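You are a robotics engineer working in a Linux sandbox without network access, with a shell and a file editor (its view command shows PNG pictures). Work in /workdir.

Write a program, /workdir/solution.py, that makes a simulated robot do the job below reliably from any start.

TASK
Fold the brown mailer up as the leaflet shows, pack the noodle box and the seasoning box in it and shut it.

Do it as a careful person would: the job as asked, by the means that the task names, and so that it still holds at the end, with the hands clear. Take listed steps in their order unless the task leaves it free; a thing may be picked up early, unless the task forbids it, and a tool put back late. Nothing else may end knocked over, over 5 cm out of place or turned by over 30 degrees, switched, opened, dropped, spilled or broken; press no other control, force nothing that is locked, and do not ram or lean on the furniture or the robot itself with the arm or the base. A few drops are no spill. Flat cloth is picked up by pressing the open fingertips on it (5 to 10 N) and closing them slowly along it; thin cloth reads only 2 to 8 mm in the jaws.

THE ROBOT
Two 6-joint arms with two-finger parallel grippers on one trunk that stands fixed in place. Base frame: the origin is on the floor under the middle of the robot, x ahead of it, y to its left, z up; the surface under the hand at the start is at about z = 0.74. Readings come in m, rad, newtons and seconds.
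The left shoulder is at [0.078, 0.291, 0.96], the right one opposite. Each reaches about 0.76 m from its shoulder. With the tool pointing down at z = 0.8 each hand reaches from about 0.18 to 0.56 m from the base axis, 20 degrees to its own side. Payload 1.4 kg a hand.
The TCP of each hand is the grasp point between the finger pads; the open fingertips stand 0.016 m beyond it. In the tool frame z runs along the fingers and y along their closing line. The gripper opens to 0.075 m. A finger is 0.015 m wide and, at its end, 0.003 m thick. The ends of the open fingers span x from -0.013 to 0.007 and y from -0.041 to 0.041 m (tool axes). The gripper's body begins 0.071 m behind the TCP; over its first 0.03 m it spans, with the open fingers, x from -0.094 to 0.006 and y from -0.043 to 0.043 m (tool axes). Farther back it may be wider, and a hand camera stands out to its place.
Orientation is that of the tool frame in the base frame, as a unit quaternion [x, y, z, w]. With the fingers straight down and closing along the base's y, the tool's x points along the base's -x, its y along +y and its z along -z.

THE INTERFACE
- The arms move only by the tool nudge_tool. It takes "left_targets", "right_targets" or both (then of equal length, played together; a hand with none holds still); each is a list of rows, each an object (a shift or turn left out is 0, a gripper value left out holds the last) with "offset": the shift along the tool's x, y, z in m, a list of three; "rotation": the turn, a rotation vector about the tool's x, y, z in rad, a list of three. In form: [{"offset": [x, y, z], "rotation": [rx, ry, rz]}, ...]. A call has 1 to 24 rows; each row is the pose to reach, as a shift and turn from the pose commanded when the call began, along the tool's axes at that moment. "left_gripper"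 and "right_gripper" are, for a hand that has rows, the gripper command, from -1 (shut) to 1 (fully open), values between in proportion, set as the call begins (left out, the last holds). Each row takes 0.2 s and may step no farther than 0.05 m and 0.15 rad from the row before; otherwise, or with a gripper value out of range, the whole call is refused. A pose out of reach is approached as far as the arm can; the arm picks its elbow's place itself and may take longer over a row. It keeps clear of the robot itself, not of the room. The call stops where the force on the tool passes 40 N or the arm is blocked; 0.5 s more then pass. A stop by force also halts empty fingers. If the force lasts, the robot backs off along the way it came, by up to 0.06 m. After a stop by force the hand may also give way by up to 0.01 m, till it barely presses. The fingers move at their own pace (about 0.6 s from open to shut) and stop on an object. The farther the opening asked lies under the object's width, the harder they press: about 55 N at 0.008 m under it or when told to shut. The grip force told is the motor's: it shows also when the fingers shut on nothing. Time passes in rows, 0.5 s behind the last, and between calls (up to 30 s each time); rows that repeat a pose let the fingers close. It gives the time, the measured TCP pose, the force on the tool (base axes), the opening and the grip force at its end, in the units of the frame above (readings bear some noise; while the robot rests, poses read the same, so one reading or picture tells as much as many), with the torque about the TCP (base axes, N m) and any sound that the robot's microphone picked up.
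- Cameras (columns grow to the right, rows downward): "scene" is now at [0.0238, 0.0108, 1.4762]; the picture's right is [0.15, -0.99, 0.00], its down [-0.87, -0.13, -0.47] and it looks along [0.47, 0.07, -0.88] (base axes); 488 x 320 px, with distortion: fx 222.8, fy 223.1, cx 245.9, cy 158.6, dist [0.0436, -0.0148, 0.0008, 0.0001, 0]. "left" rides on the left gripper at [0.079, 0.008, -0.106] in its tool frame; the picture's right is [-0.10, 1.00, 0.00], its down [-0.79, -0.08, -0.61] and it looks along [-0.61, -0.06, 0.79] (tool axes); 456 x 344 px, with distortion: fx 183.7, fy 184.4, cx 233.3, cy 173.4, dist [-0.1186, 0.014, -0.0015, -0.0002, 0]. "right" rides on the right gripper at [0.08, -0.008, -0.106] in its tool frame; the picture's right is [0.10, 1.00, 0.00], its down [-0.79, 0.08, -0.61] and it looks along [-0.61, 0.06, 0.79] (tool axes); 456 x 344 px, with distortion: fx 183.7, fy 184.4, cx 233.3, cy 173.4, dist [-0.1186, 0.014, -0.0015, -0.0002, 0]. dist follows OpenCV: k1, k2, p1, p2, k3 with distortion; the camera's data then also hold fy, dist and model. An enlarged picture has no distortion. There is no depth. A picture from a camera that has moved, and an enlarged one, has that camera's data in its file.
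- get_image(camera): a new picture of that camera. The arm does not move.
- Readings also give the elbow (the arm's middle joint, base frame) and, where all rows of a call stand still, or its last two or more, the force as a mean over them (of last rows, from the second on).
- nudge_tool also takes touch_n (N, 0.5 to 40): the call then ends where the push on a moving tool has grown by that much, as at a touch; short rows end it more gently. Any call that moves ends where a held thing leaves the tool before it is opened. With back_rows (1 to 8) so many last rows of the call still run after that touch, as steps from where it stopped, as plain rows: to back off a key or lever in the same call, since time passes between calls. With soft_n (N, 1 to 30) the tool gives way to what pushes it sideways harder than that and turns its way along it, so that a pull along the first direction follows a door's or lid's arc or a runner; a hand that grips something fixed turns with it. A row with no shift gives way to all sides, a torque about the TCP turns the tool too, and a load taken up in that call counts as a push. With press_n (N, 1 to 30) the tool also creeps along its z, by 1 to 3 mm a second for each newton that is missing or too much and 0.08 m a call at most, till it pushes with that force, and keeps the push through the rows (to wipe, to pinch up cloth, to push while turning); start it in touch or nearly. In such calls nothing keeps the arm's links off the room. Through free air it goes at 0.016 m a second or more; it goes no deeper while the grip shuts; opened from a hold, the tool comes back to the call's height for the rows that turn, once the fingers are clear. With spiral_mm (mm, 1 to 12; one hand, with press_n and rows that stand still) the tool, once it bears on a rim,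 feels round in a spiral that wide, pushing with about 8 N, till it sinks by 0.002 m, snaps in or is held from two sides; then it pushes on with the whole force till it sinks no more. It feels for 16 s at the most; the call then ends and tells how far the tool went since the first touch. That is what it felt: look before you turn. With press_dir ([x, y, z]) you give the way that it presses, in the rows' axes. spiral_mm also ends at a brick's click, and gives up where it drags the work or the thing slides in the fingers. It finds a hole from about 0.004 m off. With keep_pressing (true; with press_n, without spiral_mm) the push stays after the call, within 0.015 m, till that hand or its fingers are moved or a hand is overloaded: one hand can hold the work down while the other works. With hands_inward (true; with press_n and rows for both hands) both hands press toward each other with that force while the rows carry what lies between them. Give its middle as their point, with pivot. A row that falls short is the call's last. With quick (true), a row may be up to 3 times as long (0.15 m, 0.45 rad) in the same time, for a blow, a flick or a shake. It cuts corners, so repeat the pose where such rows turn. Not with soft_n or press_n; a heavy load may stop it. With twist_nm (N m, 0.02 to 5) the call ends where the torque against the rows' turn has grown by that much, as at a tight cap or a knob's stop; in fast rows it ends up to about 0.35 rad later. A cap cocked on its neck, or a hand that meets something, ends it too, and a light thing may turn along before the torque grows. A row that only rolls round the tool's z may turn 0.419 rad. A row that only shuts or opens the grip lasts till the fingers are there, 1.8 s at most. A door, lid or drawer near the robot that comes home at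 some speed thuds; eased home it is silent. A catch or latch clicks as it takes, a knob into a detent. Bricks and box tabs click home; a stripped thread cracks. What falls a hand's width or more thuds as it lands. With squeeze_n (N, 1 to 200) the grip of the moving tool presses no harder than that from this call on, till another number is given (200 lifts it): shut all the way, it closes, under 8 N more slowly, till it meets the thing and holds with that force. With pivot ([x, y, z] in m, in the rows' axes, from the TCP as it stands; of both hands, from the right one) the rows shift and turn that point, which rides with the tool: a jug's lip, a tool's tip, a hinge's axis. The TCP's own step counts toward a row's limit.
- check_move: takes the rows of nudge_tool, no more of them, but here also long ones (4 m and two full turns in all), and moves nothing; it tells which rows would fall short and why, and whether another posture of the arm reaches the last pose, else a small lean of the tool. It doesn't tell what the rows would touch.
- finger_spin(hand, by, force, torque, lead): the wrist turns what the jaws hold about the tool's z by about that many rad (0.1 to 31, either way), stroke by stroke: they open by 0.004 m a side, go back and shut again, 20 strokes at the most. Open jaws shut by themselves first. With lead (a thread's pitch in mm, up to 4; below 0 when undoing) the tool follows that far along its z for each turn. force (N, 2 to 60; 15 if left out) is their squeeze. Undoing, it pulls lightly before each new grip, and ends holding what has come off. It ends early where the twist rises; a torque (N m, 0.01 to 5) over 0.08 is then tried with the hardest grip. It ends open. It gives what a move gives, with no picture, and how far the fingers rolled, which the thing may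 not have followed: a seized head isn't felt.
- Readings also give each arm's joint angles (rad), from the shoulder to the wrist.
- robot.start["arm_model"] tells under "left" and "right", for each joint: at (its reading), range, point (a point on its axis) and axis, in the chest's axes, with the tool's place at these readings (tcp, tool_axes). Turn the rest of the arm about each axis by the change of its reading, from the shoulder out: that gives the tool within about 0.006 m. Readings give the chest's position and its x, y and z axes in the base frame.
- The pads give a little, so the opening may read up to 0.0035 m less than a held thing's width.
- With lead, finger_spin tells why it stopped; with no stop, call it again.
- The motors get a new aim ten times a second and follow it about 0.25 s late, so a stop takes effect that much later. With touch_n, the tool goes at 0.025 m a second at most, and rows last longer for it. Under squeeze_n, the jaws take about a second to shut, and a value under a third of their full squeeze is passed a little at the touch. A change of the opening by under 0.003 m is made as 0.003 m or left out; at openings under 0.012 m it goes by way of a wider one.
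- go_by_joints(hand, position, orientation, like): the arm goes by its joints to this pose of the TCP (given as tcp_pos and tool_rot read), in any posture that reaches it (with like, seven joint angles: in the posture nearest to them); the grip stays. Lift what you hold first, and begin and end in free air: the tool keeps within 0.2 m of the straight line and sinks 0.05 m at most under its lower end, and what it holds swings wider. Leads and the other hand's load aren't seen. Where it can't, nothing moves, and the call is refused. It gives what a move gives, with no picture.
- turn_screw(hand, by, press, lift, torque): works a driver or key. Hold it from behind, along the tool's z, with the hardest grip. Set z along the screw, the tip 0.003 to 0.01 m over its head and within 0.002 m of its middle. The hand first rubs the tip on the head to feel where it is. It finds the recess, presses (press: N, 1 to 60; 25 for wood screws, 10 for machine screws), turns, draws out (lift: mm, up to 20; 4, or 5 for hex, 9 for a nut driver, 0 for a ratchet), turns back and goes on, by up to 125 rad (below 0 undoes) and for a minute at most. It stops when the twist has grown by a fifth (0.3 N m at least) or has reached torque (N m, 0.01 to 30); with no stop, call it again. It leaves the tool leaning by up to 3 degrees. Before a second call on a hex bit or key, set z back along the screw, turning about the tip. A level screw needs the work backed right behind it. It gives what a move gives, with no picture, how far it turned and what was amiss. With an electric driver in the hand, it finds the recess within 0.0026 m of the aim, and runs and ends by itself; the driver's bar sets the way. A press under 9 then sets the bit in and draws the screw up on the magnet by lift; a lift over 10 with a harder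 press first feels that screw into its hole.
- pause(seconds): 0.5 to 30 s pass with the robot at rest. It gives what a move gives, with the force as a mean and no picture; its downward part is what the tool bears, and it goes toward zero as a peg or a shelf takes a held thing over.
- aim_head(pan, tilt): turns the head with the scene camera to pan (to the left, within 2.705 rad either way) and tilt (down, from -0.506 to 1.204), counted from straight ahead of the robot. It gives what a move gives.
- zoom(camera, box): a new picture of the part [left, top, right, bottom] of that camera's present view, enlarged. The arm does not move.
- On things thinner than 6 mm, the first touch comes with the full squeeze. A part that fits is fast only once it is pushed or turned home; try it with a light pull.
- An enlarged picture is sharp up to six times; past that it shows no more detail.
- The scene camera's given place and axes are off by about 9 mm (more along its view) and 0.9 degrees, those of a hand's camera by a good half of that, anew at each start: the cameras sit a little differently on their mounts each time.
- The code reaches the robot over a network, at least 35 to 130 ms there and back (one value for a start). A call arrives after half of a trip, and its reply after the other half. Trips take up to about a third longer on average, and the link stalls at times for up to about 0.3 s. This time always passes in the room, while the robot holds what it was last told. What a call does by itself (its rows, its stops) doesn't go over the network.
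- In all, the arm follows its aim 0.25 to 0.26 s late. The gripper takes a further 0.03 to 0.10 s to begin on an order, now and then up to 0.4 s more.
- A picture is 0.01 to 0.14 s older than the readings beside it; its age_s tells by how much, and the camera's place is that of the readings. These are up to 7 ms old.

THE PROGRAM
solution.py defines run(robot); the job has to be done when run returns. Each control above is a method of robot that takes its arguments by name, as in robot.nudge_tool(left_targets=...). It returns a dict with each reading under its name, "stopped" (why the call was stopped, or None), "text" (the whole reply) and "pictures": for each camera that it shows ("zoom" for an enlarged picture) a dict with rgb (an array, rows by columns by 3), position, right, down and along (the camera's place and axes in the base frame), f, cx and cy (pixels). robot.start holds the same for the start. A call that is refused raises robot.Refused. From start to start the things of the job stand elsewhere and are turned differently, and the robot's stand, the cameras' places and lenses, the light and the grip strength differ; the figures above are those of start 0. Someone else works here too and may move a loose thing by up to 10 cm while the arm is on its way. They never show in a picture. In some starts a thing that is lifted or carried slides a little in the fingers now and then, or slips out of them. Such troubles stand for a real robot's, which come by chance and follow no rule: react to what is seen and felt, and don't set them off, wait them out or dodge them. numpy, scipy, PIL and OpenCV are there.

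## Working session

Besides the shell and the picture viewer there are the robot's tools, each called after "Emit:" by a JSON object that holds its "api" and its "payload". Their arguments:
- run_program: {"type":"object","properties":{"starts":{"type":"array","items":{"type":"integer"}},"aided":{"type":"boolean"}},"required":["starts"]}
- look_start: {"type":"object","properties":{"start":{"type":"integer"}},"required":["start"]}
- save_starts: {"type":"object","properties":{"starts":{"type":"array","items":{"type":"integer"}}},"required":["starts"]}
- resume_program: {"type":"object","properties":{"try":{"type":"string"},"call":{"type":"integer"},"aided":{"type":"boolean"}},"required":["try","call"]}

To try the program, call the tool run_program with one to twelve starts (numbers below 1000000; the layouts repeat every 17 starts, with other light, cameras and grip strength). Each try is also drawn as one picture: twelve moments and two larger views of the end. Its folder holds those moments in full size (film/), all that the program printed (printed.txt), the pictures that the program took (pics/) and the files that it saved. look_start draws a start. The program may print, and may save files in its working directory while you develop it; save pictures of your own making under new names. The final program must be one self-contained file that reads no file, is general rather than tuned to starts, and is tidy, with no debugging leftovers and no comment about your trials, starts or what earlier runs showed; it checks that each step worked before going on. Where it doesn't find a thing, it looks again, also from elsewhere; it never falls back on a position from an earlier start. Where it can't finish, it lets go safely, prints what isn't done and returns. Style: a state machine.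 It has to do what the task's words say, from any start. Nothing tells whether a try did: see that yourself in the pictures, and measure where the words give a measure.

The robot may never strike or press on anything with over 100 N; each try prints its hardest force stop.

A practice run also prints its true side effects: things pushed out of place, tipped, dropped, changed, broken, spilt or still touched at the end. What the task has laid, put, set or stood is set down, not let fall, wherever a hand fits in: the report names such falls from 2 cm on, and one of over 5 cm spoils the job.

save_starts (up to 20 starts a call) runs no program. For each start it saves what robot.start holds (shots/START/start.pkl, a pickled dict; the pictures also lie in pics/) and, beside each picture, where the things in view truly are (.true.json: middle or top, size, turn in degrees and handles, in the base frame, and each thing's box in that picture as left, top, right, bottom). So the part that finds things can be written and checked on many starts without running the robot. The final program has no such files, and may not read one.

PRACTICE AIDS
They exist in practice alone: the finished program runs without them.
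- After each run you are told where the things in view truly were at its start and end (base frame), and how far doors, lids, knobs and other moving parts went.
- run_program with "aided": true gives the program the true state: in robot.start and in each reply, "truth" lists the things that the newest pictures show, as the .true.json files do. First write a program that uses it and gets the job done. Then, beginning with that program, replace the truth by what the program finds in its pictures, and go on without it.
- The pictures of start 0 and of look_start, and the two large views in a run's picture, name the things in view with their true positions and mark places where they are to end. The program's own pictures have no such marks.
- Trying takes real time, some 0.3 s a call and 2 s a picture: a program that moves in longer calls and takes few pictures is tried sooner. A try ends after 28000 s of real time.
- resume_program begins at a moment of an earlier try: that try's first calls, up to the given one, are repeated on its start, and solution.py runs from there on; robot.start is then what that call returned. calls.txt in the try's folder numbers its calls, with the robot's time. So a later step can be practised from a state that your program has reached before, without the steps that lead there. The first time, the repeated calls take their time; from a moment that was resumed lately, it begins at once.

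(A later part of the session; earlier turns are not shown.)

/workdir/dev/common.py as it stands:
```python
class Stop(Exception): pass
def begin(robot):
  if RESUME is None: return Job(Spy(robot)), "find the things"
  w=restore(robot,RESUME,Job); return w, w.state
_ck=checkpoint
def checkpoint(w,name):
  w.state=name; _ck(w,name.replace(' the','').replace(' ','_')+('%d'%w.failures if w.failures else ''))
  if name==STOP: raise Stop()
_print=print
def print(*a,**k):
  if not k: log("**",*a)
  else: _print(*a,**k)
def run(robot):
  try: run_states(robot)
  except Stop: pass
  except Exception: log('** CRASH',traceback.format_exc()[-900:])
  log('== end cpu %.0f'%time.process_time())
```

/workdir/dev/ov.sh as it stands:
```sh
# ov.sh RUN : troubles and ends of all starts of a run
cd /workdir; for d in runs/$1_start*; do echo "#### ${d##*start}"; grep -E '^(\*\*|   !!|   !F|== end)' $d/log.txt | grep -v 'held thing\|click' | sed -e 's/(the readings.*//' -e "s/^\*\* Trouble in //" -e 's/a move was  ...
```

Emit:
{"api": "run_program", "payload": {"starts": [136,137,138,139,141,142,143,144,148,149,150,151], "aided": true}}

```text
start 136: the program ran to its end; ended at 1313 s after 640 calls; force stops 0; side effects: none; picture: runs/063_start136/film.png
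truly, at the start (base frame, m): brown mailer middle [0.408, -0.043, 0.741], turned -27.0 degrees; noodle box middle [0.5, 0.472, 0.751], turned 47.0 degrees; brown mailer inside top [0.41, -0.039, 0.743], turned -27.0 degrees; seasoning box middle [0.326, -0.277, 0.749], turned 115.0 degrees; brown mailer left front ear middle [0.26, -0.066, 0.741], turned to -0.0 degrees (shut 90.0, open 0.0); brown mailer front wall middle [0.367, -0.123, 0.741], turned to 0.0 degrees (shut 90.0, open 0.0); brown mailer left outer wall middle [0.293, 0.017, 0.741], turned to -0.0 degrees (shut 90.0, open 0.0); brown mailer left wall top middle [0.262, 0.033, 0.741], turned to -0.0 degrees (shut 90.0, open 0.0); brown mailer left inner wall middle [0.231, 0.049, 0.741], turned to -0.0 degrees (shut 90.0, open 0.0); brown mailer left back ear middle [0.342, 0.092, 0.741], turned to 0.0 degrees (shut 90.0, open 0.0); brown mailer right front ear middle [0.475, -0.178, 0.741], turned to -0.0 degrees (shut 90.0, open 0.0); brown mailer back wall middle [0.45, 0.038, 0.741], turned to -0.0 degrees (shut 90.0, open 0.0); brown mailer right outer wall middle [0.524, -0.103, 0.741], turned to -0.0 degrees (shut 90.0, open 0.0); brown mailer left lid wing middle [0.393, 0.168, 0.741], turned to 0.0 degrees (shut 90.0, open 0.0); brown mailer right wall top middle [0.554, -0.119, 0.741], turned to 0.0 degrees (shut 90.0, open 0.0); brown mailer right back ear middle [0.557, -0.019, 0.741], turned to 0.0 degrees (shut 90.0, open 0.0)
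truly, at the end (base frame, m): brown mailer middle [0.374, -0.005, 0.741], turned -87.0 degrees; noodle box middle [0.385, -0.002, 0.754], turned -88.0 degrees; brown mailer inside top [0.378, -0.005, 0.743], turned -87.0 degrees; seasoning box middle [0.384, -0.004, 0.774], turned -88.0 degrees
truly, parts that move: brown mailer left front ear turns from 90 (shut) to 0 (open) degrees: -0 at the start, -49.9 to 160.4 on the way, 89.5 at the end; brown mailer front wall turns from 90 (shut) to 0 (open) degrees: 0 at the start, 0 to 152.4 on the way, 89.2 at the end; brown mailer left outer wall turns from 90 (shut) to 0 (open) degrees: -0 at the start, -0 to 90.5 on the way, 89.6 at the end; brown mailer left wall top turns from 90 (shut) to 0 (open) degrees: -0 at the start, -0 to 99.4 on the way, 89.7 at the end; brown mailer left inner wall turns from 90 (shut) to 0 (open) degrees: -0 at the start, -0 to 108.4 on the way, 89.6 at the end; brown mailer left back ear turns from 90 (shut) to 0 (open) degrees: 0 at the start, -39.2 to 152.5 on the way, 89.5 at the end; brown mailer right front ear turns from 90 (shut) to 0 (open) degrees: -0 at the start, -49.9 to 161.5 on the way, 89.5 at the end; brown mailer back wall turns from 90 (shut) to 0 (open) degrees: -0 at the start, -0.1 to 149.6 on the way, 91.2 at the end

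start 137: the program ran to its end; ended at 1385 s after 663 calls; force stops 0; side effects: none; picture: runs/063_start137/film.png
truly, at the start (base frame, m): brown mailer middle [0.476, -0.102, 0.741], turned -154.0 degrees; noodle box middle [0.371, 0.34, 0.751], turned 82.0 degrees; brown mailer inside top [0.478, -0.106, 0.743], turned -154.0 degrees; seasoning box middle [0.447, -0.473, 0.749], turned -58.0 degrees; brown mailer right wall top middle [0.328, -0.175, 0.741], turned to -0.0 degrees (shut 90.0, open 0.0); brown mailer right outer wall middle [0.359, -0.16, 0.741], turned to -0.0 degrees (shut 90.0, open 0.0); brown mailer right inner wall middle [0.297, -0.19, 0.741], turned to 0.0 degrees (shut 90.0, open 0.0); brown mailer right back ear middle [0.407, -0.236, 0.741], turned to 0.0 degrees (shut 90.0, open 0.0); brown mailer right front ear middle [0.328, -0.076, 0.741], turned to -0.0 degrees (shut 90.0, open 0.0); brown mailer right lid wing middle [0.456, -0.313, 0.741], turned to 0.0 degrees (shut 90.0, open 0.0); brown mailer back wall middle [0.516, -0.184, 0.741], turned to -0.0 degrees (shut 90.0, open 0.0); brown mailer front wall middle [0.436, -0.022, 0.741], turned to 0.0 degrees (shut 90.0, open 0.0); brown mailer lid middle [0.555, -0.263, 0.741], turned to -0.0 degrees (shut 90.0, open 0.0); brown mailer left back ear middle [0.624, -0.129, 0.741], turned to 0.0 degrees (shut 90.0, open 0.0); brown mailer left outer wall middle [0.593, -0.045, 0.741], turned to -0.0 degrees (shut 90.0, open 0.0); brown mailer tuck flap middle [0.593, -0.34, 0.741], turned to -0.0 degrees (shut 90.0, open 0.0)
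truly, at the end (base frame, m): brown mailer middle [0.353, 0.002, 0.741], turned -85.0 degrees; noodle box middle [0.364, 0.003, 0.754], turned -86.0 degrees; brown mailer inside top [0.357, 0.002, 0.743], turned -85.0 degrees; seasoning box middle [0.361, 0.001, 0.774], turned 94.0 degrees
truly, parts that move: brown mailer right wall top turns from 90 (shut) to 0 (open) degrees: -0 at the start, -0 to 99.4 on the way, 88.5 at the end; brown mailer right outer wall turns from 90 (shut) to 0 (open) degrees: -0 at the start, -0.5 to 90.5 on the way, 89.6 at the end; brown mailer right inner wall turns from 90 (shut) to 0 (open) degrees: 0 at the start, 0 to 110.7 on the way, 90.8 at the end; brown mailer right back ear turns from 90 (shut) to 0 (open) degrees: 0 at the start, -41.3 to 156.9 on the way, 89.5 at the end; brown mailer right front ear turns from 90 (shut) to 0 (open) degrees: -0 at the start, -48 to 160.5 on the way, 89.5 at the end; brown mailer right lid wing turns from 90 (shut) to 0 (open) degrees: 0 at the start, 0 to 156.4 on the way, 93.3 at the end; brown mailer back wall turns from 90 (shut) to 0 (open) degrees: -0 at the start, -0.2 to 150.1 on the way, 91.2 at the end; brown mailer front wall turns from 90 (shut) to 0 (open) degrees: 0 at the start, 0 to 151.8 on the way, 89.2 at the end

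start 138: the program ran to its end; ended at 1354 s after 660 calls; force stops 0; side effects: none; picture: runs/063_start138/film.png
truly, at the start (base frame, m): brown mailer middle [0.455, 0.065, 0.741], turned -50.0 degrees; noodle box middle [0.437, 0.374, 0.751], turned -117.0 degrees; brown mailer inside top [0.458, 0.067, 0.743], turned -50.0 degrees; seasoning box middle [0.37, -0.159, 0.749], turned 110.0 degrees; brown mailer left inner wall middle [0.328, 0.218, 0.741], turned to 0.0 degrees (shut 90.0, open 0.0); brown mailer left wall top middle [0.35, 0.192, 0.741], turned to 0.0 degrees (shut 90.0, open 0.0); brown mailer left back ear middle [0.447, 0.215, 0.741], turned to 0.0 degrees (shut 90.0, open 0.0); brown mailer left outer wall middle [0.372, 0.165, 0.741], turned to -0.0 degrees (shut 90.0, open 0.0); brown mailer left lid wing middle [0.523, 0.264, 0.741], turned to 0.0 degrees (shut 90.0, open 0.0); brown mailer right front ear middle [0.464, -0.086, 0.741], turned to -0.0 degrees (shut 90.0, open 0.0)
truly, at the end (base frame, m): brown mailer middle [0.384, 0.007, 0.741], turned -87.0 degrees; noodle box middle [0.396, 0.009, 0.754], turned 93.0 degrees; brown mailer inside top [0.388, 0.007, 0.743], turned -87.0 degrees; seasoning box middle [0.396, 0.008, 0.774], turned -87.0 degrees
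truly, parts that move: brown mailer left inner wall turns from 90 (shut) to 0 (open) degrees: 0 at the start, -0.1 to 110.8 on the way, 92.7 at the end; brown mailer left wall top turns from 90 (shut) to 0 (open) degrees: 0 at the start, -0.1 to 99.6 on the way, 86.6 at the end; brown mailer left back ear turns from 90 (shut) to 0 (open) degrees: 0 at the start, -27.9 to 150.4 on the way, 89.5 at the end; brown mailer left outer wall turns from 90 (shut) to 0 (open) degrees: -0 at the start, -0 to 90.5 on the way, 89.6 at the end; brown mailer left lid wing turns from 90 (shut) to 0 (open) degrees: 0 at the start, 0 to 158.4 on the way, 89.7 at the end; brown mailer right front ear turns from 90 (shut) to 0 (open) degrees: -0 at the start, -32.6 to 159.2 on the way, 89.5 at the end; brown mailer lid turns from 90 (shut) to 0 (open) degrees: -0 at the start, -1.4 to 91.1 on the way, 91.1 at the end; brown mailer back wall turns from 90 (shut) to 0 (open) degrees: -0 at the start, -0.2 to 146.7 on the way, 91.2 at the end

start 139: the program ran to its end; ended at 1566 s after 751 calls; force stops 1, the hardest at 40 N; side effects: none; picture: runs/063_start139/film.png
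truly, at the start (base frame, m): brown mailer middle [0.329, -0.082, 0.741], turned -34.0 degrees; noodle box middle [0.351, 0.305, 0.751], turned -41.0 degrees; brown mailer inside top [0.332, -0.079, 0.743], turned -34.0 degrees; seasoning box middle [0.267, -0.331, 0.749], turned -11.0 degrees; brown mailer left back ear middle [0.279, 0.06, 0.741], turned to 0.0 degrees (shut 90.0, open 0.0); brown mailer left outer wall middle [0.222, -0.009, 0.741], turned to -0.0 degrees (shut 90.0, open 0.0); brown mailer left wall top middle [0.193, 0.01, 0.741], turned to -0.0 degrees (shut 90.0, open 0.0); brown mailer left lid wing middle [0.339, 0.129, 0.741], turned to 0.0 degrees (shut 90.0, open 0.0); brown mailer left inner wall middle [0.165, 0.03, 0.741], turned to -0.0 degrees (shut 90.0, open 0.0); brown mailer back wall middle [0.38, -0.007, 0.741], turned to -0.0 degrees (shut 90.0, open 0.0); brown mailer lid middle [0.43, 0.066, 0.741], turned to -0.0 degrees (shut 90.0, open 0.0); brown mailer left front ear middle [0.179, -0.088, 0.741], turned to -0.0 degrees (shut 90.0, open 0.0); brown mailer right front ear middle [0.38, -0.224, 0.741], turned to -0.0 degrees (shut 90.0, open 0.0); brown mailer front wall middle [0.279, -0.157, 0.741], turned to 0.0 degrees (shut 90.0, open 0.0); brown mailer tuck flap middle [0.478, 0.137, 0.741], turned to -0.0 degrees (shut 90.0, open 0.0); brown mailer right outer wall middle [0.437, -0.155, 0.741], turned to -0.0 degrees (shut 90.0, open 0.0)
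truly, at the end (base frame, m): brown mailer middle [0.363, -0.001, 0.741], turned -89.0 degrees; noodle box middle [0.374, 0.001, 0.754], turned -88.0 degrees; brown mailer inside top [0.367, -0.001, 0.743], turned -89.0 degrees; seasoning box middle [0.373, -0.001, 0.774], turned 91.0 degrees
truly, parts that move: brown mailer left back ear turns from 90 (shut) to 0 (open) degrees: 0 at the start, -33.7 to 151.2 on the way, 89.5 at the end; brown mailer left outer wall turns from 90 (shut) to 0 (open) degrees: -0 at the start, -0 to 90.5 on the way, 89.6 at the end; brown mailer left wall top turns from 90 (shut) to 0 (open) degrees: -0 at the start, -0.1 to 99.5 on the way, 88.8 at the end; brown mailer left lid wing turns from 90 (shut) to 0 (open) degrees: 0 at the start, -0.1 to 157.8 on the way, 94.2 at the end; brown mailer left inner wall turns from 90 (shut) to 0 (open) degrees: -0 at the start, -0.1 to 108.6 on the way, 90.6 at the end; brown mailer back wall turns from 90 (shut) to 0 (open) degrees: -0 at the start, -0 to 148.3 on the way, 91.1 at the end; brown mailer lid turns from 90 (shut) to 0 (open) degrees: -0 at the start, -1.5 to 91.2 on the way, 91.2 at the end; brown mailer left front ear turns from 90 (shut) to 0 (open) degrees: -0 at the start, -29.2 to 158.9 on the way, 89.5 at the end

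start 141: the program ran to its end; ended at 1338 s after 636 calls; force stops 0; side effects: none; picture: runs/063_start141/film.png
truly, at the start (base frame, m): brown mailer middle [0.448, 0.194, 0.741], turned -31.0 degrees; noodle box middle [0.287, 0.537, 0.751], turned 59.0 degrees; brown mailer inside top [0.45, 0.197, 0.743], turned -31.0 degrees; seasoning box middle [0.421, -0.107, 0.749], turned -138.0 degrees; brown mailer left back ear middle [0.39, 0.332, 0.741], turned to 0.0 degrees (shut 90.0, open 0.0); brown mailer left inner wall middle [0.277, 0.296, 0.741], turned to 0.0 degrees (shut 90.0, open 0.0); brown mailer left wall top middle [0.307, 0.278, 0.741], turned to 0.0 degrees (shut 90.0, open 0.0); brown mailer left outer wall middle [0.337, 0.26, 0.741], turned to -0.0 degrees (shut 90.0, open 0.0); brown mailer left lid wing middle [0.446, 0.405, 0.741], turned to 0.0 degrees (shut 90.0, open 0.0); brown mailer front wall middle [0.402, 0.116, 0.741], turned to 0.0 degrees (shut 90.0, open 0.0); brown mailer left front ear middle [0.298, 0.179, 0.741], turned to -0.0 degrees (shut 90.0, open 0.0); brown mailer back wall middle [0.495, 0.271, 0.741], turned to -0.0 degrees (shut 90.0, open 0.0); brown mailer lid middle [0.54, 0.348, 0.741], turned to -0.0 degrees (shut 90.0, open 0.0); brown mailer right front ear middle [0.506, 0.055, 0.741], turned to -0.0 degrees (shut 90.0, open 0.0); brown mailer tuck flap middle [0.584, 0.421, 0.741], turned to -0.0 degrees (shut 90.0, open 0.0); brown mailer right lid wing middle [0.635, 0.291, 0.741], turned to 0.0 degrees (shut 90.0, open 0.0)
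truly, at the end (base frame, m): brown mailer middle [0.379, 0.009, 0.741], turned -87.0 degrees; noodle box middle [0.391, 0.009, 0.754], turned -87.0 degrees; brown mailer inside top [0.383, 0.009, 0.743], turned -87.0 degrees; seasoning box middle [0.39, 0.008, 0.774], turned -87.0 degrees
truly, parts that move: brown mailer left back ear turns from 90 (shut) to 0 (open) degrees: 0 at the start, -35.3 to 152.3 on the way, 89.5 at the end; brown mailer left inner wall turns from 90 (shut) to 0 (open) degrees: 0 at the start, 0 to 109.1 on the way, 91.4 at the end; brown mailer left wall top turns from 90 (shut) to 0 (open) degrees: 0 at the start, 0 to 99.3 on the way, 88 at the end; brown mailer left outer wall turns from 90 (shut) to 0 (open) degrees: -0 at the start, -0 to 90.5 on the way, 89.6 at the end; brown mailer left lid wing turns from 90 (shut) to 0 (open) degrees: 0 at the start, -0.1 to 157.1 on the way, 93.8 at the end; brown mailer front wall turns from 90 (shut) to 0 (open) degrees: 0 at the start, 0 to 147.2 on the way, 89.1 at the end; brown mailer left front ear turns from 90 (shut) to 0 (open) degrees: -0 at the start, -28.7 to 159.7 on the way, 89.5 at the end; brown mailer back wall turns from 90 (shut) to 0 (open) degrees: -0 at the start, -0 to 148.6 on the way, 91.2 at the end

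start 142: the program ran to its end; ended at 1341 s after 664 calls; force stops 1, the hardest at 40 N; side effects: none; picture: runs/063_start142/film.png
truly, at the start (base frame, m): brown mailer middle [0.458, 0.033, 0.741], turned -34.0 degrees; noodle box middle [0.338, 0.306, 0.751], turned 43.0 degrees; brown mailer inside top [0.46, 0.037, 0.743], turned -34.0 degrees; seasoning box middle [0.396, -0.371, 0.749], turned 133.0 degrees; brown mailer left wall top middle [0.321, 0.126, 0.741], turned to 0.0 degrees (shut 90.0, open 0.0); brown mailer left inner wall middle [0.293, 0.145, 0.741], turned to 0.0 degrees (shut 90.0, open 0.0); brown mailer left outer wall middle [0.35, 0.106, 0.741], turned to -0.0 degrees (shut 90.0, open 0.0); brown mailer left front ear middle [0.307, 0.027, 0.741], turned to -0.0 degrees (shut 90.0, open 0.0); brown mailer left back ear middle [0.407, 0.175, 0.741], turned to 0.0 degrees (shut 90.0, open 0.0); brown mailer front wall middle [0.407, -0.041, 0.741], turned to 0.0 degrees (shut 90.0, open 0.0); brown mailer left lid wing middle [0.467, 0.244, 0.741], turned to 0.0 degrees (shut 90.0, open 0.0); brown mailer back wall middle [0.508, 0.109, 0.741], turned to -0.0 degrees (shut 90.0, open 0.0); brown mailer lid middle [0.558, 0.182, 0.741], turned to -0.0 degrees (shut 90.0, open 0.0); brown mailer right front ear middle [0.508, -0.108, 0.741], turned to -0.0 degrees (shut 90.0, open 0.0); brown mailer right outer wall middle [0.566, -0.039, 0.741], turned to -0.0 degrees (shut 90.0, open 0.0); brown mailer right back ear middle [0.608, 0.04, 0.741], turned to 0.0 degrees (shut 90.0, open 0.0)
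truly, at the end (base frame, m): brown mailer middle [0.366, -0.005, 0.741], turned -90.0 degrees; noodle box middle [0.375, -0.004, 0.754], turned -90.0 degrees; brown mailer inside top [0.37, -0.005, 0.743], turned -90.0 degrees; seasoning box middle [0.374, -0.005, 0.774], turned -90.0 degrees
truly, parts that move: brown mailer left wall top turns from 90 (shut) to 0 (open) degrees: 0 at the start, -0.1 to 99.4 on the way, 88.8 at the end; brown mailer left inner wall turns from 90 (shut) to 0 (open) degrees: 0 at the start, -0.1 to 107.7 on the way, 90.6 at the end; brown mailer left outer wall turns from 90 (shut) to 0 (open) degrees: -0 at the start, -0 to 90.5 on the way, 89.6 at the end; brown mailer left front ear turns from 90 (shut) to 0 (open) degrees: -0 at the start, -27.9 to 163 on the way, 89.5 at the end; brown mailer left back ear turns from 90 (shut) to 0 (open) degrees: 0 at the start, -32.7 to 152.2 on the way, 89.5 at the end; brown mailer front wall turns from 90 (shut) to 0 (open) degrees: 0 at the start, 0 to 147 on the way, 89.2 at the end; brown mailer left lid wing turns from 90 (shut) to 0 (open) degrees: 0 at the start, -0.1 to 157.3 on the way, 93.9 at the end; brown mailer back wall turns from 90 (shut) to 0 (open) degrees: -0 at the start, -0.1 to 148.1 on the way, 91.1 at the end

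start 143: the program ran to its end; ended at 1381 s after 655 calls; force stops 0; side effects: none; picture: runs/063_start143/film.png
truly, at the start (base frame, m): brown mailer middle [0.431, 0.215, 0.741], turned -57.0 degrees; noodle box middle [0.519, 0.543, 0.751], turned 24.0 degrees; brown mailer inside top [0.435, 0.218, 0.743], turned -57.0 degrees; seasoning box middle [0.443, -0.121, 0.749], turned -124.0 degrees; brown mailer right front ear middle [0.423, 0.065, 0.741], turned to -0.0 degrees (shut 90.0, open 0.0); brown mailer front wall middle [0.356, 0.166, 0.741], turned to 0.0 degrees (shut 90.0, open 0.0); brown mailer right outer wall middle [0.502, 0.106, 0.741], turned to -0.0 degrees (shut 90.0, open 0.0); brown mailer right wall top middle [0.521, 0.077, 0.741], turned to 0.0 degrees (shut 90.0, open 0.0); brown mailer left front ear middle [0.291, 0.268, 0.741], turned to -0.0 degrees (shut 90.0, open 0.0); brown mailer left inner wall middle [0.323, 0.382, 0.741], turned to 0.0 degrees (shut 90.0, open 0.0); brown mailer right inner wall middle [0.54, 0.049, 0.741], turned to 0.0 degrees (shut 90.0, open 0.0); brown mailer left wall top middle [0.341, 0.354, 0.741], turned to 0.0 degrees (shut 90.0, open 0.0); brown mailer left outer wall middle [0.36, 0.324, 0.741], turned to -0.0 degrees (shut 90.0, open 0.0); brown mailer right back ear middle [0.572, 0.163, 0.741], turned to 0.0 degrees (shut 90.0, open 0.0); brown mailer left back ear middle [0.44, 0.366, 0.741], turned to 0.0 degrees (shut 90.0, open 0.0); brown mailer back wall middle [0.507, 0.265, 0.741], turned to -0.0 degrees (shut 90.0, open 0.0)
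truly, at the end (base frame, m): brown mailer middle [0.376, 0.005, 0.741], turned -90.0 degrees; noodle box middle [0.386, 0.005, 0.754], turned -91.0 degrees; brown mailer inside top [0.38, 0.005, 0.743], turned -90.0 degrees; seasoning box middle [0.385, 0.004, 0.774], turned -91.0 degrees
truly, parts that move: brown mailer right front ear turns from 90 (shut) to 0 (open) degrees: -0 at the start, -63.2 to 160 on the way, 89.5 at the end; brown mailer front wall turns from 90 (shut) to 0 (open) degrees: 0 at the start, 0 to 156.4 on the way, 89.2 at the end; brown mailer right outer wall turns from 90 (shut) to 0 (open) degrees: -0 at the start, -0 to 90.5 on the way, 89.6 at the end; brown mailer right wall top turns from 90 (shut) to 0 (open) degrees: 0 at the start, 0 to 99 on the way, 87.2 at the end; brown mailer left front ear turns from 90 (shut) to 0 (open) degrees: -0 at the start, -63.2 to 160.9 on the way, 89.5 at the end; brown mailer left inner wall turns from 90 (shut) to 0 (open) degrees: 0 at the start, 0 to 108.3 on the way, 91.1 at the end; brown mailer right inner wall turns from 90 (shut) to 0 (open) degrees: 0 at the start, 0 to 109.8 on the way, 92.1 at the end; brown mailer left wall top turns from 90 (shut) to 0 (open) degrees: 0 at the start, -0.1 to 99.3 on the way, 88.2 at the end

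start 144: the program ran to its end; ended at 1359 s after 634 calls; force stops 0; side effects: none; picture: runs/063_start144/film.png
truly, at the start (base frame, m): brown mailer middle [0.464, -0.025, 0.741], turned 179.0 degrees; noodle box middle [0.548, 0.339, 0.751], turned -83.0 degrees; brown mailer inside top [0.464, -0.029, 0.743], turned 179.0 degrees; seasoning box middle [0.694, -0.353, 0.749], turned 65.0 degrees; brown mailer tuck flap middle [0.458, -0.29, 0.741], turned to -0.0 degrees (shut 90.0, open 0.0); brown mailer right lid wing middle [0.35, -0.203, 0.741], turned to 0.0 degrees (shut 90.0, open 0.0); brown mailer lid middle [0.46, -0.204, 0.741], turned to -0.0 degrees (shut 90.0, open 0.0); brown mailer right back ear middle [0.341, -0.111, 0.741], turned to 0.0 degrees (shut 90.0, open 0.0)
truly, at the end (base frame, m): brown mailer middle [0.37, 0.0, 0.741], turned -87.0 degrees; noodle box middle [0.381, 0.0, 0.754], turned -88.0 degrees; brown mailer inside top [0.374, 0.0, 0.743], turned -87.0 degrees; seasoning box middle [0.379, -0.003, 0.774], turned 93.0 degrees
truly, parts that move: brown mailer tuck flap turns from 90 (shut) to 0 (open) degrees: -0 at the start, -0 to 113.3 on the way, 88.4 at the end; brown mailer right lid wing turns from 90 (shut) to 0 (open) degrees: 0 at the start, 0 to 157.5 on the way, 93.9 at the end; brown mailer lid turns from 90 (shut) to 0 (open) degrees: -0 at the start, -2.5 to 91.2 on the way, 91.2 at the end; brown mailer right back ear turns from 90 (shut) to 0 (open) degrees: 0 at the start, -41 to 158.8 on the way, 89.5 at the end; brown mailer front wall turns from 90 (shut) to 0 (open) degrees: 0 at the start, 0 to 154 on the way, 89.2 at the end; brown mailer right front ear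 turns from 90 (shut) to 0 (open) degrees: -0 at the start, -55.6 to 160 on the way, 89.5 at the end; brown mailer right outer wall turns from 90 (shut) to 0 (open) degrees: -0 at the start, -0 to 90.6 on the way, 89.6 at the end; brown mailer right wall top turns from 90 (shut) to 0 (open) degrees: -0 at the start, -0.1 to 99.4 on the way, 87.9 at the end

start 148: the program ran to its end; ended at 1467 s after 699 calls; force stops 0; side effects: none; picture: runs/063_start148/film.png
truly, at the start (base frame, m): brown mailer middle [0.476, 0.233, 0.741], turned -131.0 degrees; noodle box middle [0.433, 0.597, 0.751], turned 112.0 degrees; brown mailer inside top [0.479, 0.23, 0.743], turned -131.0 degrees; seasoning box middle [0.683, -0.126, 0.749], turned -28.0 degrees; brown mailer left front ear middle [0.489, 0.382, 0.741], turned to -0.0 degrees (shut 90.0, open 0.0); brown mailer front wall middle [0.408, 0.292, 0.741], turned to 0.0 degrees (shut 90.0, open 0.0)
truly, at the end (base frame, m): brown mailer middle [0.395, -0.003, 0.741], turned -87.0 degrees; noodle box middle [0.407, -0.004, 0.754], turned 94.0 degrees; brown mailer inside top [0.399, -0.002, 0.743], turned -87.0 degrees; seasoning box middle [0.406, -0.004, 0.774], turned 94.0 degrees
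truly, parts that move: brown mailer left front ear turns from 90 (shut) to 0 (open) degrees: -0 at the start, -27.9 to 158.3 on the way, 89.5 at the end; brown mailer front wall turns from 90 (shut) to 0 (open) degrees: 0 at the start, 0 to 147.2 on the way, 89.2 at the end; brown mailer right front ear turns from 90 (shut) to 0 (open) degrees: -0 at the start, -27.9 to 161.8 on the way, 89.5 at the end; brown mailer right outer wall turns from 90 (shut) to 0 (open) degrees: -0 at the start, -0.4 to 90.6 on the way, 89.6 at the end; brown mailer right wall top turns from 90 (shut) to 0 (open) degrees: -0 at the start, -0 to 99.1 on the way, 88.3 at the end; brown mailer back wall turns from 90 (shut) to 0 (open) degrees: -0 at the start, -0.1 to 147.5 on the way, 91.2 at the end; brown mailer left outer wall turns from 90 (shut) to 0 (open) degrees: -0 at the start, -0 to 90.5 on the way, 89.6 at the end; brown mailer right back ear turns from 90 (shut) to 0 (open) degrees: 0 at the start, -29.9 to 151.8 on the way, 89.5 at the end

start 149: the program ran to its end; ended at 1387 s after 656 calls; force stops 0; side effects: none; picture: runs/063_start149/film.png
truly, at the start (base frame, m): brown mailer middle [0.423, -0.048, 0.741], turned -27.0 degrees; noodle box middle [0.401, 0.299, 0.751], turned -46.0 degrees; brown mailer inside top [0.425, -0.044, 0.743], turned -27.0 degrees; seasoning box middle [0.477, -0.292, 0.749], turned 136.0 degrees; brown mailer left back ear middle [0.357, 0.087, 0.741], turned to 0.0 degrees (shut 90.0, open 0.0); brown mailer left lid wing middle [0.408, 0.163, 0.741], turned to 0.0 degrees (shut 90.0, open 0.0); brown mailer left inner wall middle [0.246, 0.044, 0.741], turned to 0.0 degrees (shut 90.0, open 0.0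); brown mailer left wall top middle [0.277, 0.028, 0.741], turned to -0.0 degrees (shut 90.0, open 0.0); brown mailer left outer wall middle [0.308, 0.012, 0.741], turned to -0.0 degrees (shut 90.0, open 0.0); brown mailer back wall middle [0.465, 0.033, 0.741], turned to -0.0 degrees (shut 90.0, open 0.0); brown mailer lid middle [0.506, 0.111, 0.741], turned to -0.0 degrees (shut 90.0, open 0.0); brown mailer left front ear middle [0.274, -0.071, 0.741], turned to -0.0 degrees (shut 90.0, open 0.0); brown mailer tuck flap middle [0.545, 0.187, 0.741], turned to -0.0 degrees (shut 90.0, open 0.0); brown mailer front wall middle [0.381, -0.128, 0.741], turned to 0.0 degrees (shut 90.0, open 0.0); brown mailer right lid wing middle [0.604, 0.061, 0.741], turned to 0.0 degrees (shut 90.0, open 0.0); brown mailer right back ear middle [0.572, -0.025, 0.741], turned to 0.0 degrees (shut 90.0, open 0.0)
truly, at the end (base frame, m): brown mailer middle [0.373, 0.001, 0.741], turned -91.0 degrees; noodle box middle [0.383, 0.0, 0.754], turned -90.0 degrees; brown mailer inside top [0.377, 0.001, 0.743], turned -91.0 degrees; seasoning box middle [0.382, -0.003, 0.774], turned -90.0 degrees
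truly, parts that move: brown mailer left back ear turns from 90 (shut) to 0 (open) degrees: 0 at the start, -28.4 to 154 on the way, 89.5 at the end; brown mailer left lid wing turns from 90 (shut) to 0 (open) degrees: 0 at the start, -0.1 to 154.6 on the way, 92.3 at the end; brown mailer left inner wall turns from 90 (shut) to 0 (open) degrees: 0 at the start, -0.1 to 109.1 on the way, 91 at the end; brown mailer left wall top turns from 90 (shut) to 0 (open) degrees: -0 at the start, -0.1 to 99.4 on the way, 88.3 at the end; brown mailer left outer wall turns from 90 (shut) to 0 (open) degrees: -0 at the start, -0 to 90.5 on the way, 89.6 at the end; brown mailer back wall turns from 90 (shut) to 0 (open) degrees: -0 at the start, -0.1 to 147.1 on the way, 91.2 at the end; brown mailer lid turns from 90 (shut) to 0 (open) degrees: -0 at the start, -1.5 to 90.5 on the way, 90.5 at the end; brown mailer left front ear turns from 90 (shut) to 0 (open) degrees: -0 at the start, -54.5 to 159.4 on the way, 89.5 at the end

start 150: the program ran to its end; ended at 1345 s after 641 calls; force stops 0; side effects: none; picture: runs/063_start150/film.png
truly, at the start (base frame, m): brown mailer middle [0.418, 0.219, 0.741], turned 57.0 degrees; noodle box middle [0.36, 0.563, 0.751], turned -179.0 degrees; brown mailer inside top [0.414, 0.221, 0.743], turned 57.0 degrees; seasoning box middle [0.478, -0.186, 0.749], turned -96.0 degrees; brown mailer right lid wing middle [0.328, 0.41, 0.741], turned to 0.0 degrees (shut 90.0, open 0.0); brown mailer right back ear middle [0.41, 0.369, 0.741], turned to 0.0 degrees (shut 90.0, open 0.0); brown mailer lid middle [0.268, 0.318, 0.741], turned to -0.0 degrees (shut 90.0, open 0.0); brown mailer tuck flap middle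 [0.197, 0.365, 0.741], turned to -0.0 degrees (shut 90.0, open 0.0); brown mailer back wall middle [0.342, 0.269, 0.741], turned to -0.0 degrees (shut 90.0, open 0.0); brown mailer right outer wall middle [0.489, 0.327, 0.741], turned to -0.0 degrees (shut 90.0, open 0.0); brown mailer right wall top middle [0.509, 0.356, 0.741], turned to 0.0 degrees (shut 90.0, open 0.0); brown mailer right inner wall middle [0.528, 0.385, 0.741], turned to 0.0 degrees (shut 90.0, open 0.0); brown mailer left lid wing middle [0.207, 0.226, 0.741], turned to 0.0 degrees (shut 90.0, open 0.0); brown mailer left back ear middle [0.277, 0.167, 0.741], turned to 0.0 degrees (shut 90.0, open 0.0); brown mailer right front ear middle [0.559, 0.271, 0.741], turned to -0.0 degrees (shut 90.0, open 0.0); brown mailer front wall middle [0.493, 0.169, 0.741], turned to 0.0 degrees (shut 90.0, open 0.0)
truly, at the end (base frame, m): brown mailer middle [0.374, 0.0, 0.741], turned -86.0 degrees; noodle box middle [0.385, 0.002, 0.754], turned 93.0 degrees; brown mailer inside top [0.378, 0.001, 0.743], turned -86.0 degrees; seasoning box middle [0.385, 0.001, 0.774], turned -88.0 degrees
truly, parts that move: brown mailer right lid wing turns from 90 (shut) to 0 (open) degrees: 0 at the start, 0 to 157.5 on the way, 94 at the end; brown mailer right back ear turns from 90 (shut) to 0 (open) degrees: 0 at the start, -31.8 to 156.4 on the way, 89.5 at the end; brown mailer lid turns from 90 (shut) to 0 (open) degrees: -0 at the start, -1.8 to 91.2 on the way, 91.2 at the end; brown mailer tuck flap turns from 90 (shut) to 0 (open) degrees: -0 at the start, -0 to 118.3 on the way, 88.4 at the end; brown mailer back wall turns from 90 (shut) to 0 (open) degrees: -0 at the start, -0.1 to 147.8 on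 the way, 91.1 at the end; brown mailer right outer wall turns from 90 (shut) to 0 (open) degrees: -0 at the start, -0 to 90.6 on the way, 89.6 at the end; brown mailer right wall top turns from 90 (shut) to 0 (open) degrees: 0 at the start, 0 to 99.1 on the way, 87.3 at the end; brown mailer right inner wall turns from 90 (shut) to 0 (open) degrees: 0 at the start, 0 to 109.8 on the way, 92.1 at the end

start 151: the program ran to its end; ended at 1376 s after 664 calls; force stops 0; side effects: none; picture: runs/063_start151/film.png
truly, at the start (base frame, m): brown mailer middle [0.419, 0.039, 0.741], turned -131.0 degrees; noodle box middle [0.43, 0.383, 0.751], turned 126.0 degrees; brown mailer inside top [0.422, 0.036, 0.743], turned -131.0 degrees; seasoning box middle [0.374, -0.356, 0.749], turned 142.0 degrees; brown mailer right inner wall middle [0.289, -0.112, 0.741], turned to 0.0 degrees (shut 90.0, open 0.0); brown mailer right wall top middle [0.311, -0.086, 0.741], turned to 0.0 degrees (shut 90.0, open 0.0); brown mailer right outer wall middle [0.334, -0.059, 0.741], turned to -0.0 degrees (shut 90.0, open 0.0); brown mailer right back ear middle [0.407, -0.111, 0.741], turned to 0.0 degrees (shut 90.0, open 0.0); brown mailer right front ear middle [0.272, 0.005, 0.741], turned to -0.0 degrees (shut 90.0, open 0.0); brown mailer right lid wing middle [0.483, -0.162, 0.741], turned to 0.0 degrees (shut 90.0, open 0.0); brown mailer back wall middle [0.488, -0.02, 0.741], turned to -0.0 degrees (shut 90.0, open 0.0); brown mailer front wall middle [0.351, 0.098, 0.741], turned to 0.0 degrees (shut 90.0, open 0.0); brown mailer lid middle [0.555, -0.078, 0.741], turned to -0.0 degrees (shut 90.0, open 0.0); brown mailer tuck flap middle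 [0.619, -0.134, 0.741], turned to -0.0 degrees (shut 90.0, open 0.0); brown mailer left back ear middle [0.566, 0.073, 0.741], turned to 0.0 degrees (shut 90.0, open 0.0); brown mailer left outer wall middle [0.504, 0.138, 0.741], turned to -0.0 degrees (shut 90.0, open 0.0)
truly, at the end (base frame, m): brown mailer middle [0.354, -0.005, 0.741], turned -86.0 degrees; noodle box middle [0.365, -0.004, 0.754], turned 94.0 degrees; brown mailer inside top [0.358, -0.005, 0.743], turned -86.0 degrees; seasoning box middle [0.363, -0.007, 0.774], turned -86.0 degrees
truly, parts that move: brown mailer right inner wall turns from 90 (shut) to 0 (open) degrees: 0 at the start, 0 to 109.2 on the way, 91.9 at the end; brown mailer right wall top turns from 90 (shut) to 0 (open) degrees: 0 at the start, -0.1 to 99.1 on the way, 87.5 at the end; brown mailer right outer wall turns from 90 (shut) to 0 (open) degrees: -0 at the start, -0 to 90.6 on the way, 89.6 at the end; brown mailer right back ear turns from 90 (shut) to 0 (open) degrees: 0 at the start, -32.6 to 153.2 on the way, 89.5 at the end; brown mailer right front ear turns from 90 (shut) to 0 (open) degrees: -0 at the start, -38.4 to 161 on the way, 89.5 at the end; brown mailer right lid wing turns from 90 (shut) to 0 (open) degrees: 0 at the start, -0.2 to 157.9 on the way, 94.2 at the end; brown mailer back wall turns from 90 (shut) to 0 (open) degrees: -0 at the start, -0.1 to 148 on the way, 91.2 at the end; brown mailer front wall turns from 90 (shut) to 0 (open) degrees: 0 at the start, 0 to 149.4 on the way, 89.2 at the end
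```

```bash
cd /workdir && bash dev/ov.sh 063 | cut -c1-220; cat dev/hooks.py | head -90
```

```text
#### 136
'make room': the noodle box is no longer where it was
** The mailer is folded, packed and shut.
== end cpu 69
#### 137
** The mailer is folded, packed and shut.
== end cpu 72
#### 138
** The mailer is folded, packed and shut.
== end cpu 73
#### 139
'make room': the seasoning box is not in the fingers
'lift the edges': the front edge does not come up
   !! #340 stopped in row 2 (left hand): the force on the tool passed its limit at 40 N 
** The mailer is folded, packed and shut.
== end cpu 83
#### 141
** The mailer is folded, packed and shut.
== end cpu 70
#### 142
   !! #94 left hand row 2 (row 2: the arm would meet the robot's body; short by 0.009 m and 0.0 rad)
'slide the blank': an arm falls short of its way
   !! #243 stopped in row 2 (left hand): the force on the tool passed its limit at 40 N 
** The mailer is folded, packed and shut.
== end cpu 73
#### 143
** The mailer is folded, packed and shut.
== end cpu 69
#### 144
** The mailer is folded, packed and shut.
== end cpu 69
#### 148
** The mailer is folded, packed and shut.
== end cpu 71
#### 149
   !! #85 left hand row 1 (row 1: the arm would meet the robot's body; short by 0.008 m and 0.0 rad)
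'slide the blank': an arm falls short of its way
   !! #106 left hand row 1 (row 1: the arm would meet the robot's body; short by 0.008 m and 0.0 rad)
'slide the blank': an arm falls short of its way
** The mailer is folded, packed and shut.
== end cpu 74
#### 150
   !! #80 right hand row 2 (row 2: the arm would meet the robot's body; short by 0.006 m and 0.0 rad)
'slide the blank': an arm falls short of its way
** The mailer is folded, packed and shut.
== end cpu 70
#### 151
** The mailer is folded, packed and shut.
== end cpu 69

# ======== development hooks (not part of the final program)
import pickle, time, sys, base64, zlib, traceback
np.set_printoptions(precision=1, suppress=True, linewidth=220)
_LOG = open('log.txt', 'a')
def log(*a): print(*a, file=_LOG, flush=True)
SHORT = {'front wall': 'F', 'back wall': 'B', 'lid': 'Lid', 'tuck flap': 'T'}
LONG = {'front wall': 'front', 'back wall': 'back', 'lid': 'lid', 'tuck flap': 'flap'}
for _s, _g in (('left', -1), ('right', 1)):
    for _n, _k, _l in (('front ear', 'fe', 'front ear'), ('back ear', 'be', 'back ear'), ('outer wall', 'o', 'outer'), ('wall top', 't', 'top'), ('inner wall', 'i', 'inner'), ('lid wing', 'w', 'wing')):
        SHORT[_s + ' ' + _n] = _s[0].upper() + _k; LONG[_s + ' ' + _n] = (_l, _g)
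class Spy:
    def __init__(s, robot, n=0):
        s._r = robot; s.start = robot.start; s.Refused = robot.Refused; s.n = n; s.T = {}; s.t = 0; s.angles = {}; s.note(robot.start)
    def note(s, r):
        t = r.get('truth') or []
        if 'left_moment' in r: s.last = r
        s.now = {x['name']: x for x in (t['things'] if isinstance(t, dict) else t)}; s.T.update(s.now); s.t = r.get('time_s', s.t)
        s.angles.update({LONG[n[13:]]: x['now'] for n, x in s.now.items() if 'now' in x and n[13:] in LONG})
    def __getattr__(s, name):
        def f(**k):
            r = getattr(s._r, name)(**k); s.n += 1; s.note(r)
            x = ' | '.join(l for l in r['text'].split('\n') if l and not l.startswith(('time_s', 'left_', 'right_', 'chest', 'head pan')) and 'joints allow' not in l and 'stops so far' not in l)
            if x and name in ('nudge_tool', 'pause', 'go_by_joints'): log('   !! #%d' % s.n, x[:260])
            for a in ('left', 'right'):
                F = r.get(a + '_contact_force')
                if name == 'nudge_tool' and np.linalg.norm(F) > 30: log('   !F #%d' % s.n, a, F)
            return r
        return f
    def tstr(s):
        m = s.now.get('brown mailer')
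        o = '' if not m else 'M%s y%s t%s ' % ([int(round(v * 1000)) for v in m['centre']], m['yaw'], m.get('tilt'))
        o += ''.join('%s%s y%.0f t%s ' % (n[0].upper(), [int(round(v * 1000)) for v in t['centre']], t['yaw'], t.get('tilt')) for n, t in s.now.items() if n.endswith(' box') and abs(t['centre'][1]) < 0.2)
        return o + ' '.join('%s=%.0f' % (SHORT[n[13:]], t['now']) for n, t in sorted(s.now.items()) if 'now' in t and n[13:] in SHORT and abs(t['now']) > 1.5 and (n[13:] in ('lid', 'tuck flap') or 'wing' in n or abs(t['now'] - 90) > 2.5))
def say(w, *arms, tag=''):
    for a in arms: pickle.dump((a.name, tag, a.aimed, a.joints, a.force, np.array(w.robot.last[a.name + '_moment'])), open('rec.pkl', 'ab'))
    Mi = inverse(w.mailer.frame)
    log('#%d %.0fs' % (w.robot.n, w.robot.t), tag, *['%s %s P%s w%.0f' % (a.name[0], apply(Mi, a.pose[:3, 3]), (Mi[:3, :3] @ a.push).round(), a.width) for a in arms], w.robot.tstr())
def seen_log(w, f, loose):
    R = {v: SHORT[k] for k, v in LONG.items()}; m = w.robot.now.get('brown mailer'); T = f.mailer.frame
    off = '' if not m else 'off%s %.1f' % ((T[:2, 3] - 1000 * np.array(m['centre'][:2])).round(), wrap(yaw_of(T) - m['yaw']))
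    log('   look#%d %.2f n%d' % (w.robot.n, f.share, f.count), off, ' '.join('%s=%.0f/%.0f' % (R[h], f.mailer.angles[h], w.robot.angles.get(h, 0)) for h in HINGES if abs(f.mailer.angles[h] - w.robot.angles.get(h, 0)) > 2.5 or loose.get(h, 0) > 5))
def keep_look(w, pictures, guesses, spread):
    P = [dict(rgb=p.rgb, eye=p.eye, f=p.focus[0], fy=p.focus[1], cx=p.centre[0], cy=p.centre[1], dist=p.lens, covered=p.covered) for p in pictures]
    pickle.dump((w.robot.n, P, w.mailer.frame, w.mailer.angles, guesses, spread, dict(w.robot.angles), w.robot.now.get('brown mailer')), open('looks.pkl', 'ab'))
_CL = {}
def _enc(o, memo):
    if type(o).__name__ in _CL and not isinstance(o, type):
        if id(o) not in memo:
            memo[id(o)] = d = {'__c': type(o).__name__}; d['v'] = {k: _enc(v, memo) for k, v in vars(o).items() if k not in ('robot', 'shots')}
        return memo[id(o)]
    if isinstance(o, dict): return {k: _enc(v, memo) for k, v in o.items()}
    if isinstance(o, (list, tuple)): return type(o)(_enc(v, memo) for v in o)
    return o
def _dec(o, memo):
    if isinstance(o, dict) and '__c' in o:
        if id(o) not in memo:
            memo[id(o)] = x = object.__new__(_CL[o['__c']]); x.__dict__.update({k: _dec(v, memo) for k, v in o['v'].items()})
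        return memo[id(o)]
    if isinstance(o, dict): return {k: _dec(v, memo) for k, v in o.items()}
    if isinstance(o, (list, tuple)): return type(o)(_dec(v, memo) for v in o)
    return o
def _classes(): _CL.update({k: v for k, v in globals().items() if isinstance(v, type) and k in ('Worker', 'Mover', 'Job', 'Folder', 'Packer', 'Arm', 'Mailer', 'Sighting', 'Box', 'Solid')})
def checkpoint(w, name):
    w.heard = ''; _classes(); pickle.dump((w.robot.n, w.robot.angles, _enc(w, {})), open('ck_%s.pkl' % name, 'wb')); log('== checkpoint', name, 'call', w.robot.n, 't %.0f' % w.robot.t, w.robot.tstr())
def restore(robot, blob, cls):
    _classes(); n, ang, e = pickle.loads(zlib.decompress(base64.b64decode(blob))); e['__c'] = cls.__name__; w = _dec(e, {}); w.robot = Spy(robot, n); w.robot.angles = {**ang, **w.robot.angles}; w.heard = ''
    for k, v in NEW_FIELDS.items(): w.__dict__.setdefault(k, v)
    for a in w.arms: a.__dict__.setdefault('adrift', False)
    return w
NEW_FIELDS = {}
RESUME = None
```

View /workdir/runs/063_start139/film.png

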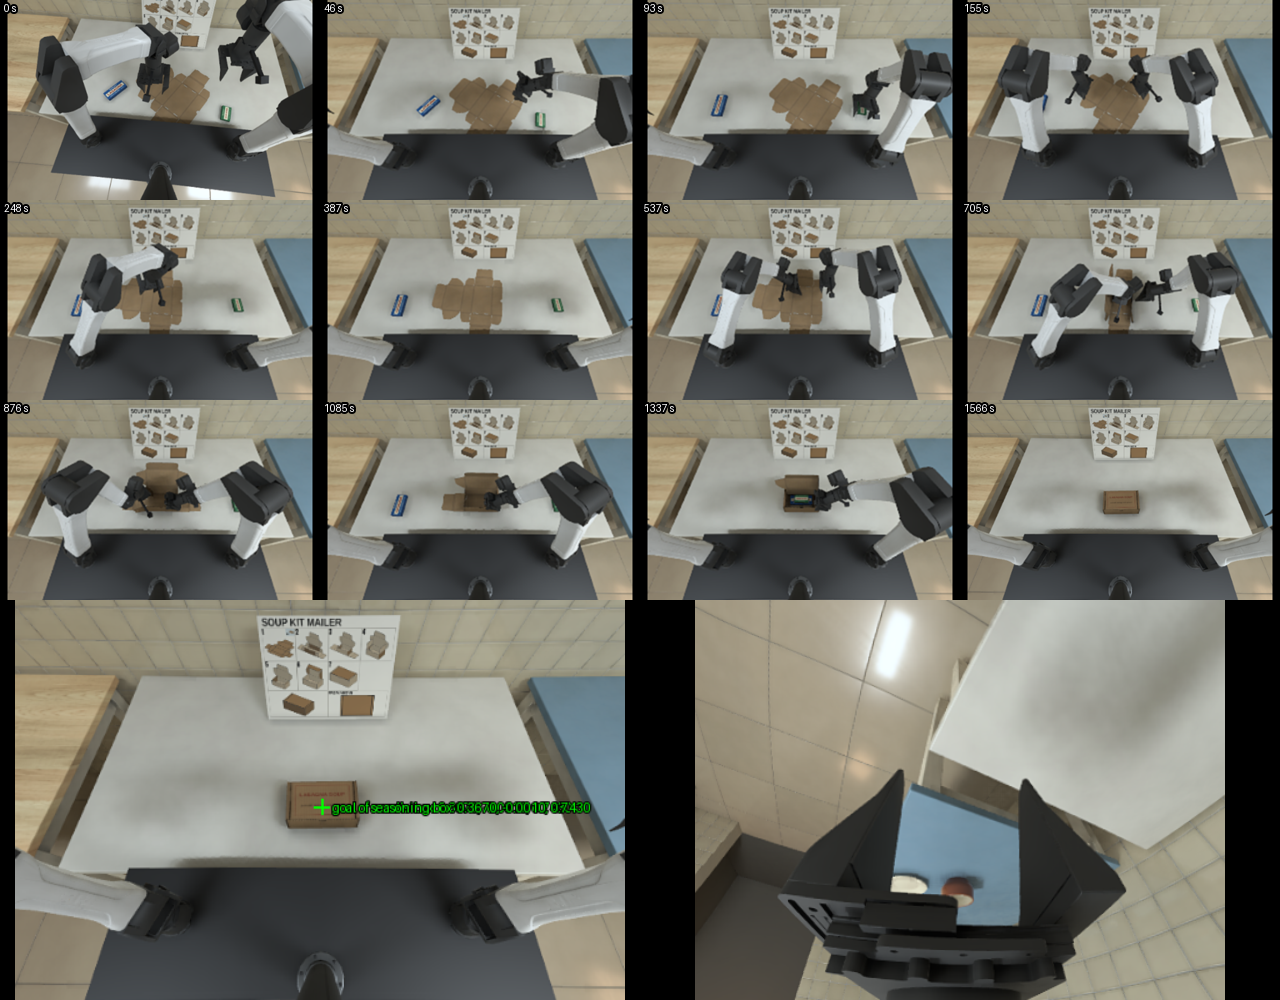

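```bash
cd /workdir && cat dev/build.py; for s in 136 137 138 139 141 142 143 144 148 149 150 151; do echo "$s: $(grep pressed runs/063_start$s/log.txt | tail -1 | sed 's/.*w[0-9]* M/M/' | cut -c1-150) | $(grep 'look#' runs/063_start$s/log.txt | tail -1| cut -c1-80)"; done; cat runs/063_start139/printed.txt | head
```

```text
# build.py final | dev [max failures] [stop state] [checkpoint.pkl ...]
import sys,glob,base64,zlib,pickle,re
s=''.join(open(f).read() for f in sorted(glob.glob('/workdir/src/*.py')))
if sys.argv[1]=='final':
    s=re.sub(r'(?m)^ *(say|log|seen_log|keep_look|checkpoint)\(.*\n','',s)
    s=re.sub(r'\n{4,}','\n\n\n',s); s=re.sub(r'(?<!\n)\n\n(# -----)',r'\n\n\n\1',s)
else:
    s+=open('/workdir/dev/hooks.py').read()
    a=sys.argv[2:]; cks=[x for x in a if x.endswith('.pkl')]; a=[x for x in a if x not in cks]
    if cks:
        b=open(cks[0],'rb').read(); s+='RESUME = %r\n'%base64.b64encode(zlib.compress(b)).decode(); print('resume at call',pickle.loads(b)[0])
    s+='MOST_FAILURES = %s\nSTOP = %r\n'%(a[0] if a else 2, a[1].replace('_',' ') if len(a)>1 else None)
    s=s.replace('    job, name = Job(robot), "find the things"\n','    job, name = begin(robot)\n').replace('def run(robot):','def run_states(robot):')
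    s+=open('/workdir/dev/common.py').read()
compile(s,'solution.py','exec'); open('/workdir/solution.py','w').write(s)
136: M[374, -5, 741] y-87.0 t0 N[385, -2, 754] y-88 t0 S[384, -4, 774] y-88 t0 Lw=94 Lid=90 Rw=92 T=90 |    look#636 1.00 n266 off[-2.  2.] 0.2 Lid=97/91 T=76/88
137: M[353, 2, 741] y-85.0 t0 N[364, 3, 754] y-86 t0 S[361, 1, 774] y94 t0 Lw=95 Lid=91 Rw=93 T=88 |    look#661 0.99 n189 off[13.  4.] -0.5 Lid=86/91 T=25/88
138: M[384, 7, 741] y-87.0 t0 N[396, 9, 754] y93 t0 S[396, 8, 774] y-87 t0 Li=93 Lw=90 Lt=87 Lid=91 Rw=94 T=89 |    look#658 0.99 n255 off[-13.   3.] 0.2 Lid=98/91 T=74/88 Lt=90/87 Li=90/93
139: M[363, -1, 741] y-89.0 t0 N[374, 1, 754] y-88 t0 S[373, -1, 774] y91 t0 Lw=94 Lid=91 Rw=93 T=88 |    look#747 0.92 n233 off[-8. -1.] -0.2 Lid=97/91 T=73/88
141: M[379, 9, 741] y-87.0 t0 N[391, 9, 754] y-87 t0 S[390, 8, 774] y-87 t0 Lw=94 Lid=89 Rw=94 T=90 |    look#634 0.98 n254 off[-13.   0.] -0.5 Lid=97/90 T=75/90
142: M[366, -5, 741] y-90.0 t0 N[375, -4, 754] y-90 t0 S[374, -5, 774] y-90 t0 Lw=94 Lid=90 Rw=95 T=90 |    look#660 0.98 n253 off[1. 7.] 0.3 Lid=97/90 T=75/89
143: M[376, 5, 741] y-90.0 t0 N[386, 5, 754] y-91 t0 S[385, 5, 774] y-91 t0 Lw=94 Lid=90 Rw=94 T=89 |    look#651 0.99 n258 off[ 0. -1.] -0.2 Lid=98/90 T=75/89 Rt=90/87
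144: M[370, 0, 741] y-87.0 t0 N[381, 0, 754] y-88 t0 S[379, -3, 774] y93 t0 Lw=89 Lt=87 Lid=91 Rw=94 T=88 |    look#632 0.99 n207 off[-6. -0.] -0.2 Lid=85/91 T=89/88 Lt=90/87
148: M[395, -3, 741] y-87.0 t0 N[407, -4, 754] y94 t0 S[406, -4, 774] y94 t0 Lw=94 Lid=91 Rw=92 T=88 |    look#695 0.95 n159 off[-5.  6.] 0.6 Lid=84/91 T=25/88
149: M[373, 1, 741] y-91.0 t0 N[383, 0, 754] y-90 t0 S[382, -3, 774] y-90 t0 Lw=92 Lid=90 Rw=92 T=90 |    look#654 0.97 n250 off[-4.  1.] -0.3 Lid=97/90 T=74/89 Rt=90/87
150: M[374, 0, 741] y-86.0 t0 N[385, 2, 754] y93 t0 S[385, 1, 774] y-88 t0 Lw=93 Lid=91 Rw=94 T=88 |    look#639 0.99 n259 off[-6. -5.] -1.4 Lid=97/91 T=75/88 Rt=90/87
151: M[354, -5, 741] y-86.0 t0 N[365, -4, 754] y94 t0 S[363, -7, 774] y-86 t0 Lw=95 Lid=91 Rw=94 T=89 |    look#662 0.98 n253 off[13.  3.] -0.1 Lid=97/91 T=75/88
```

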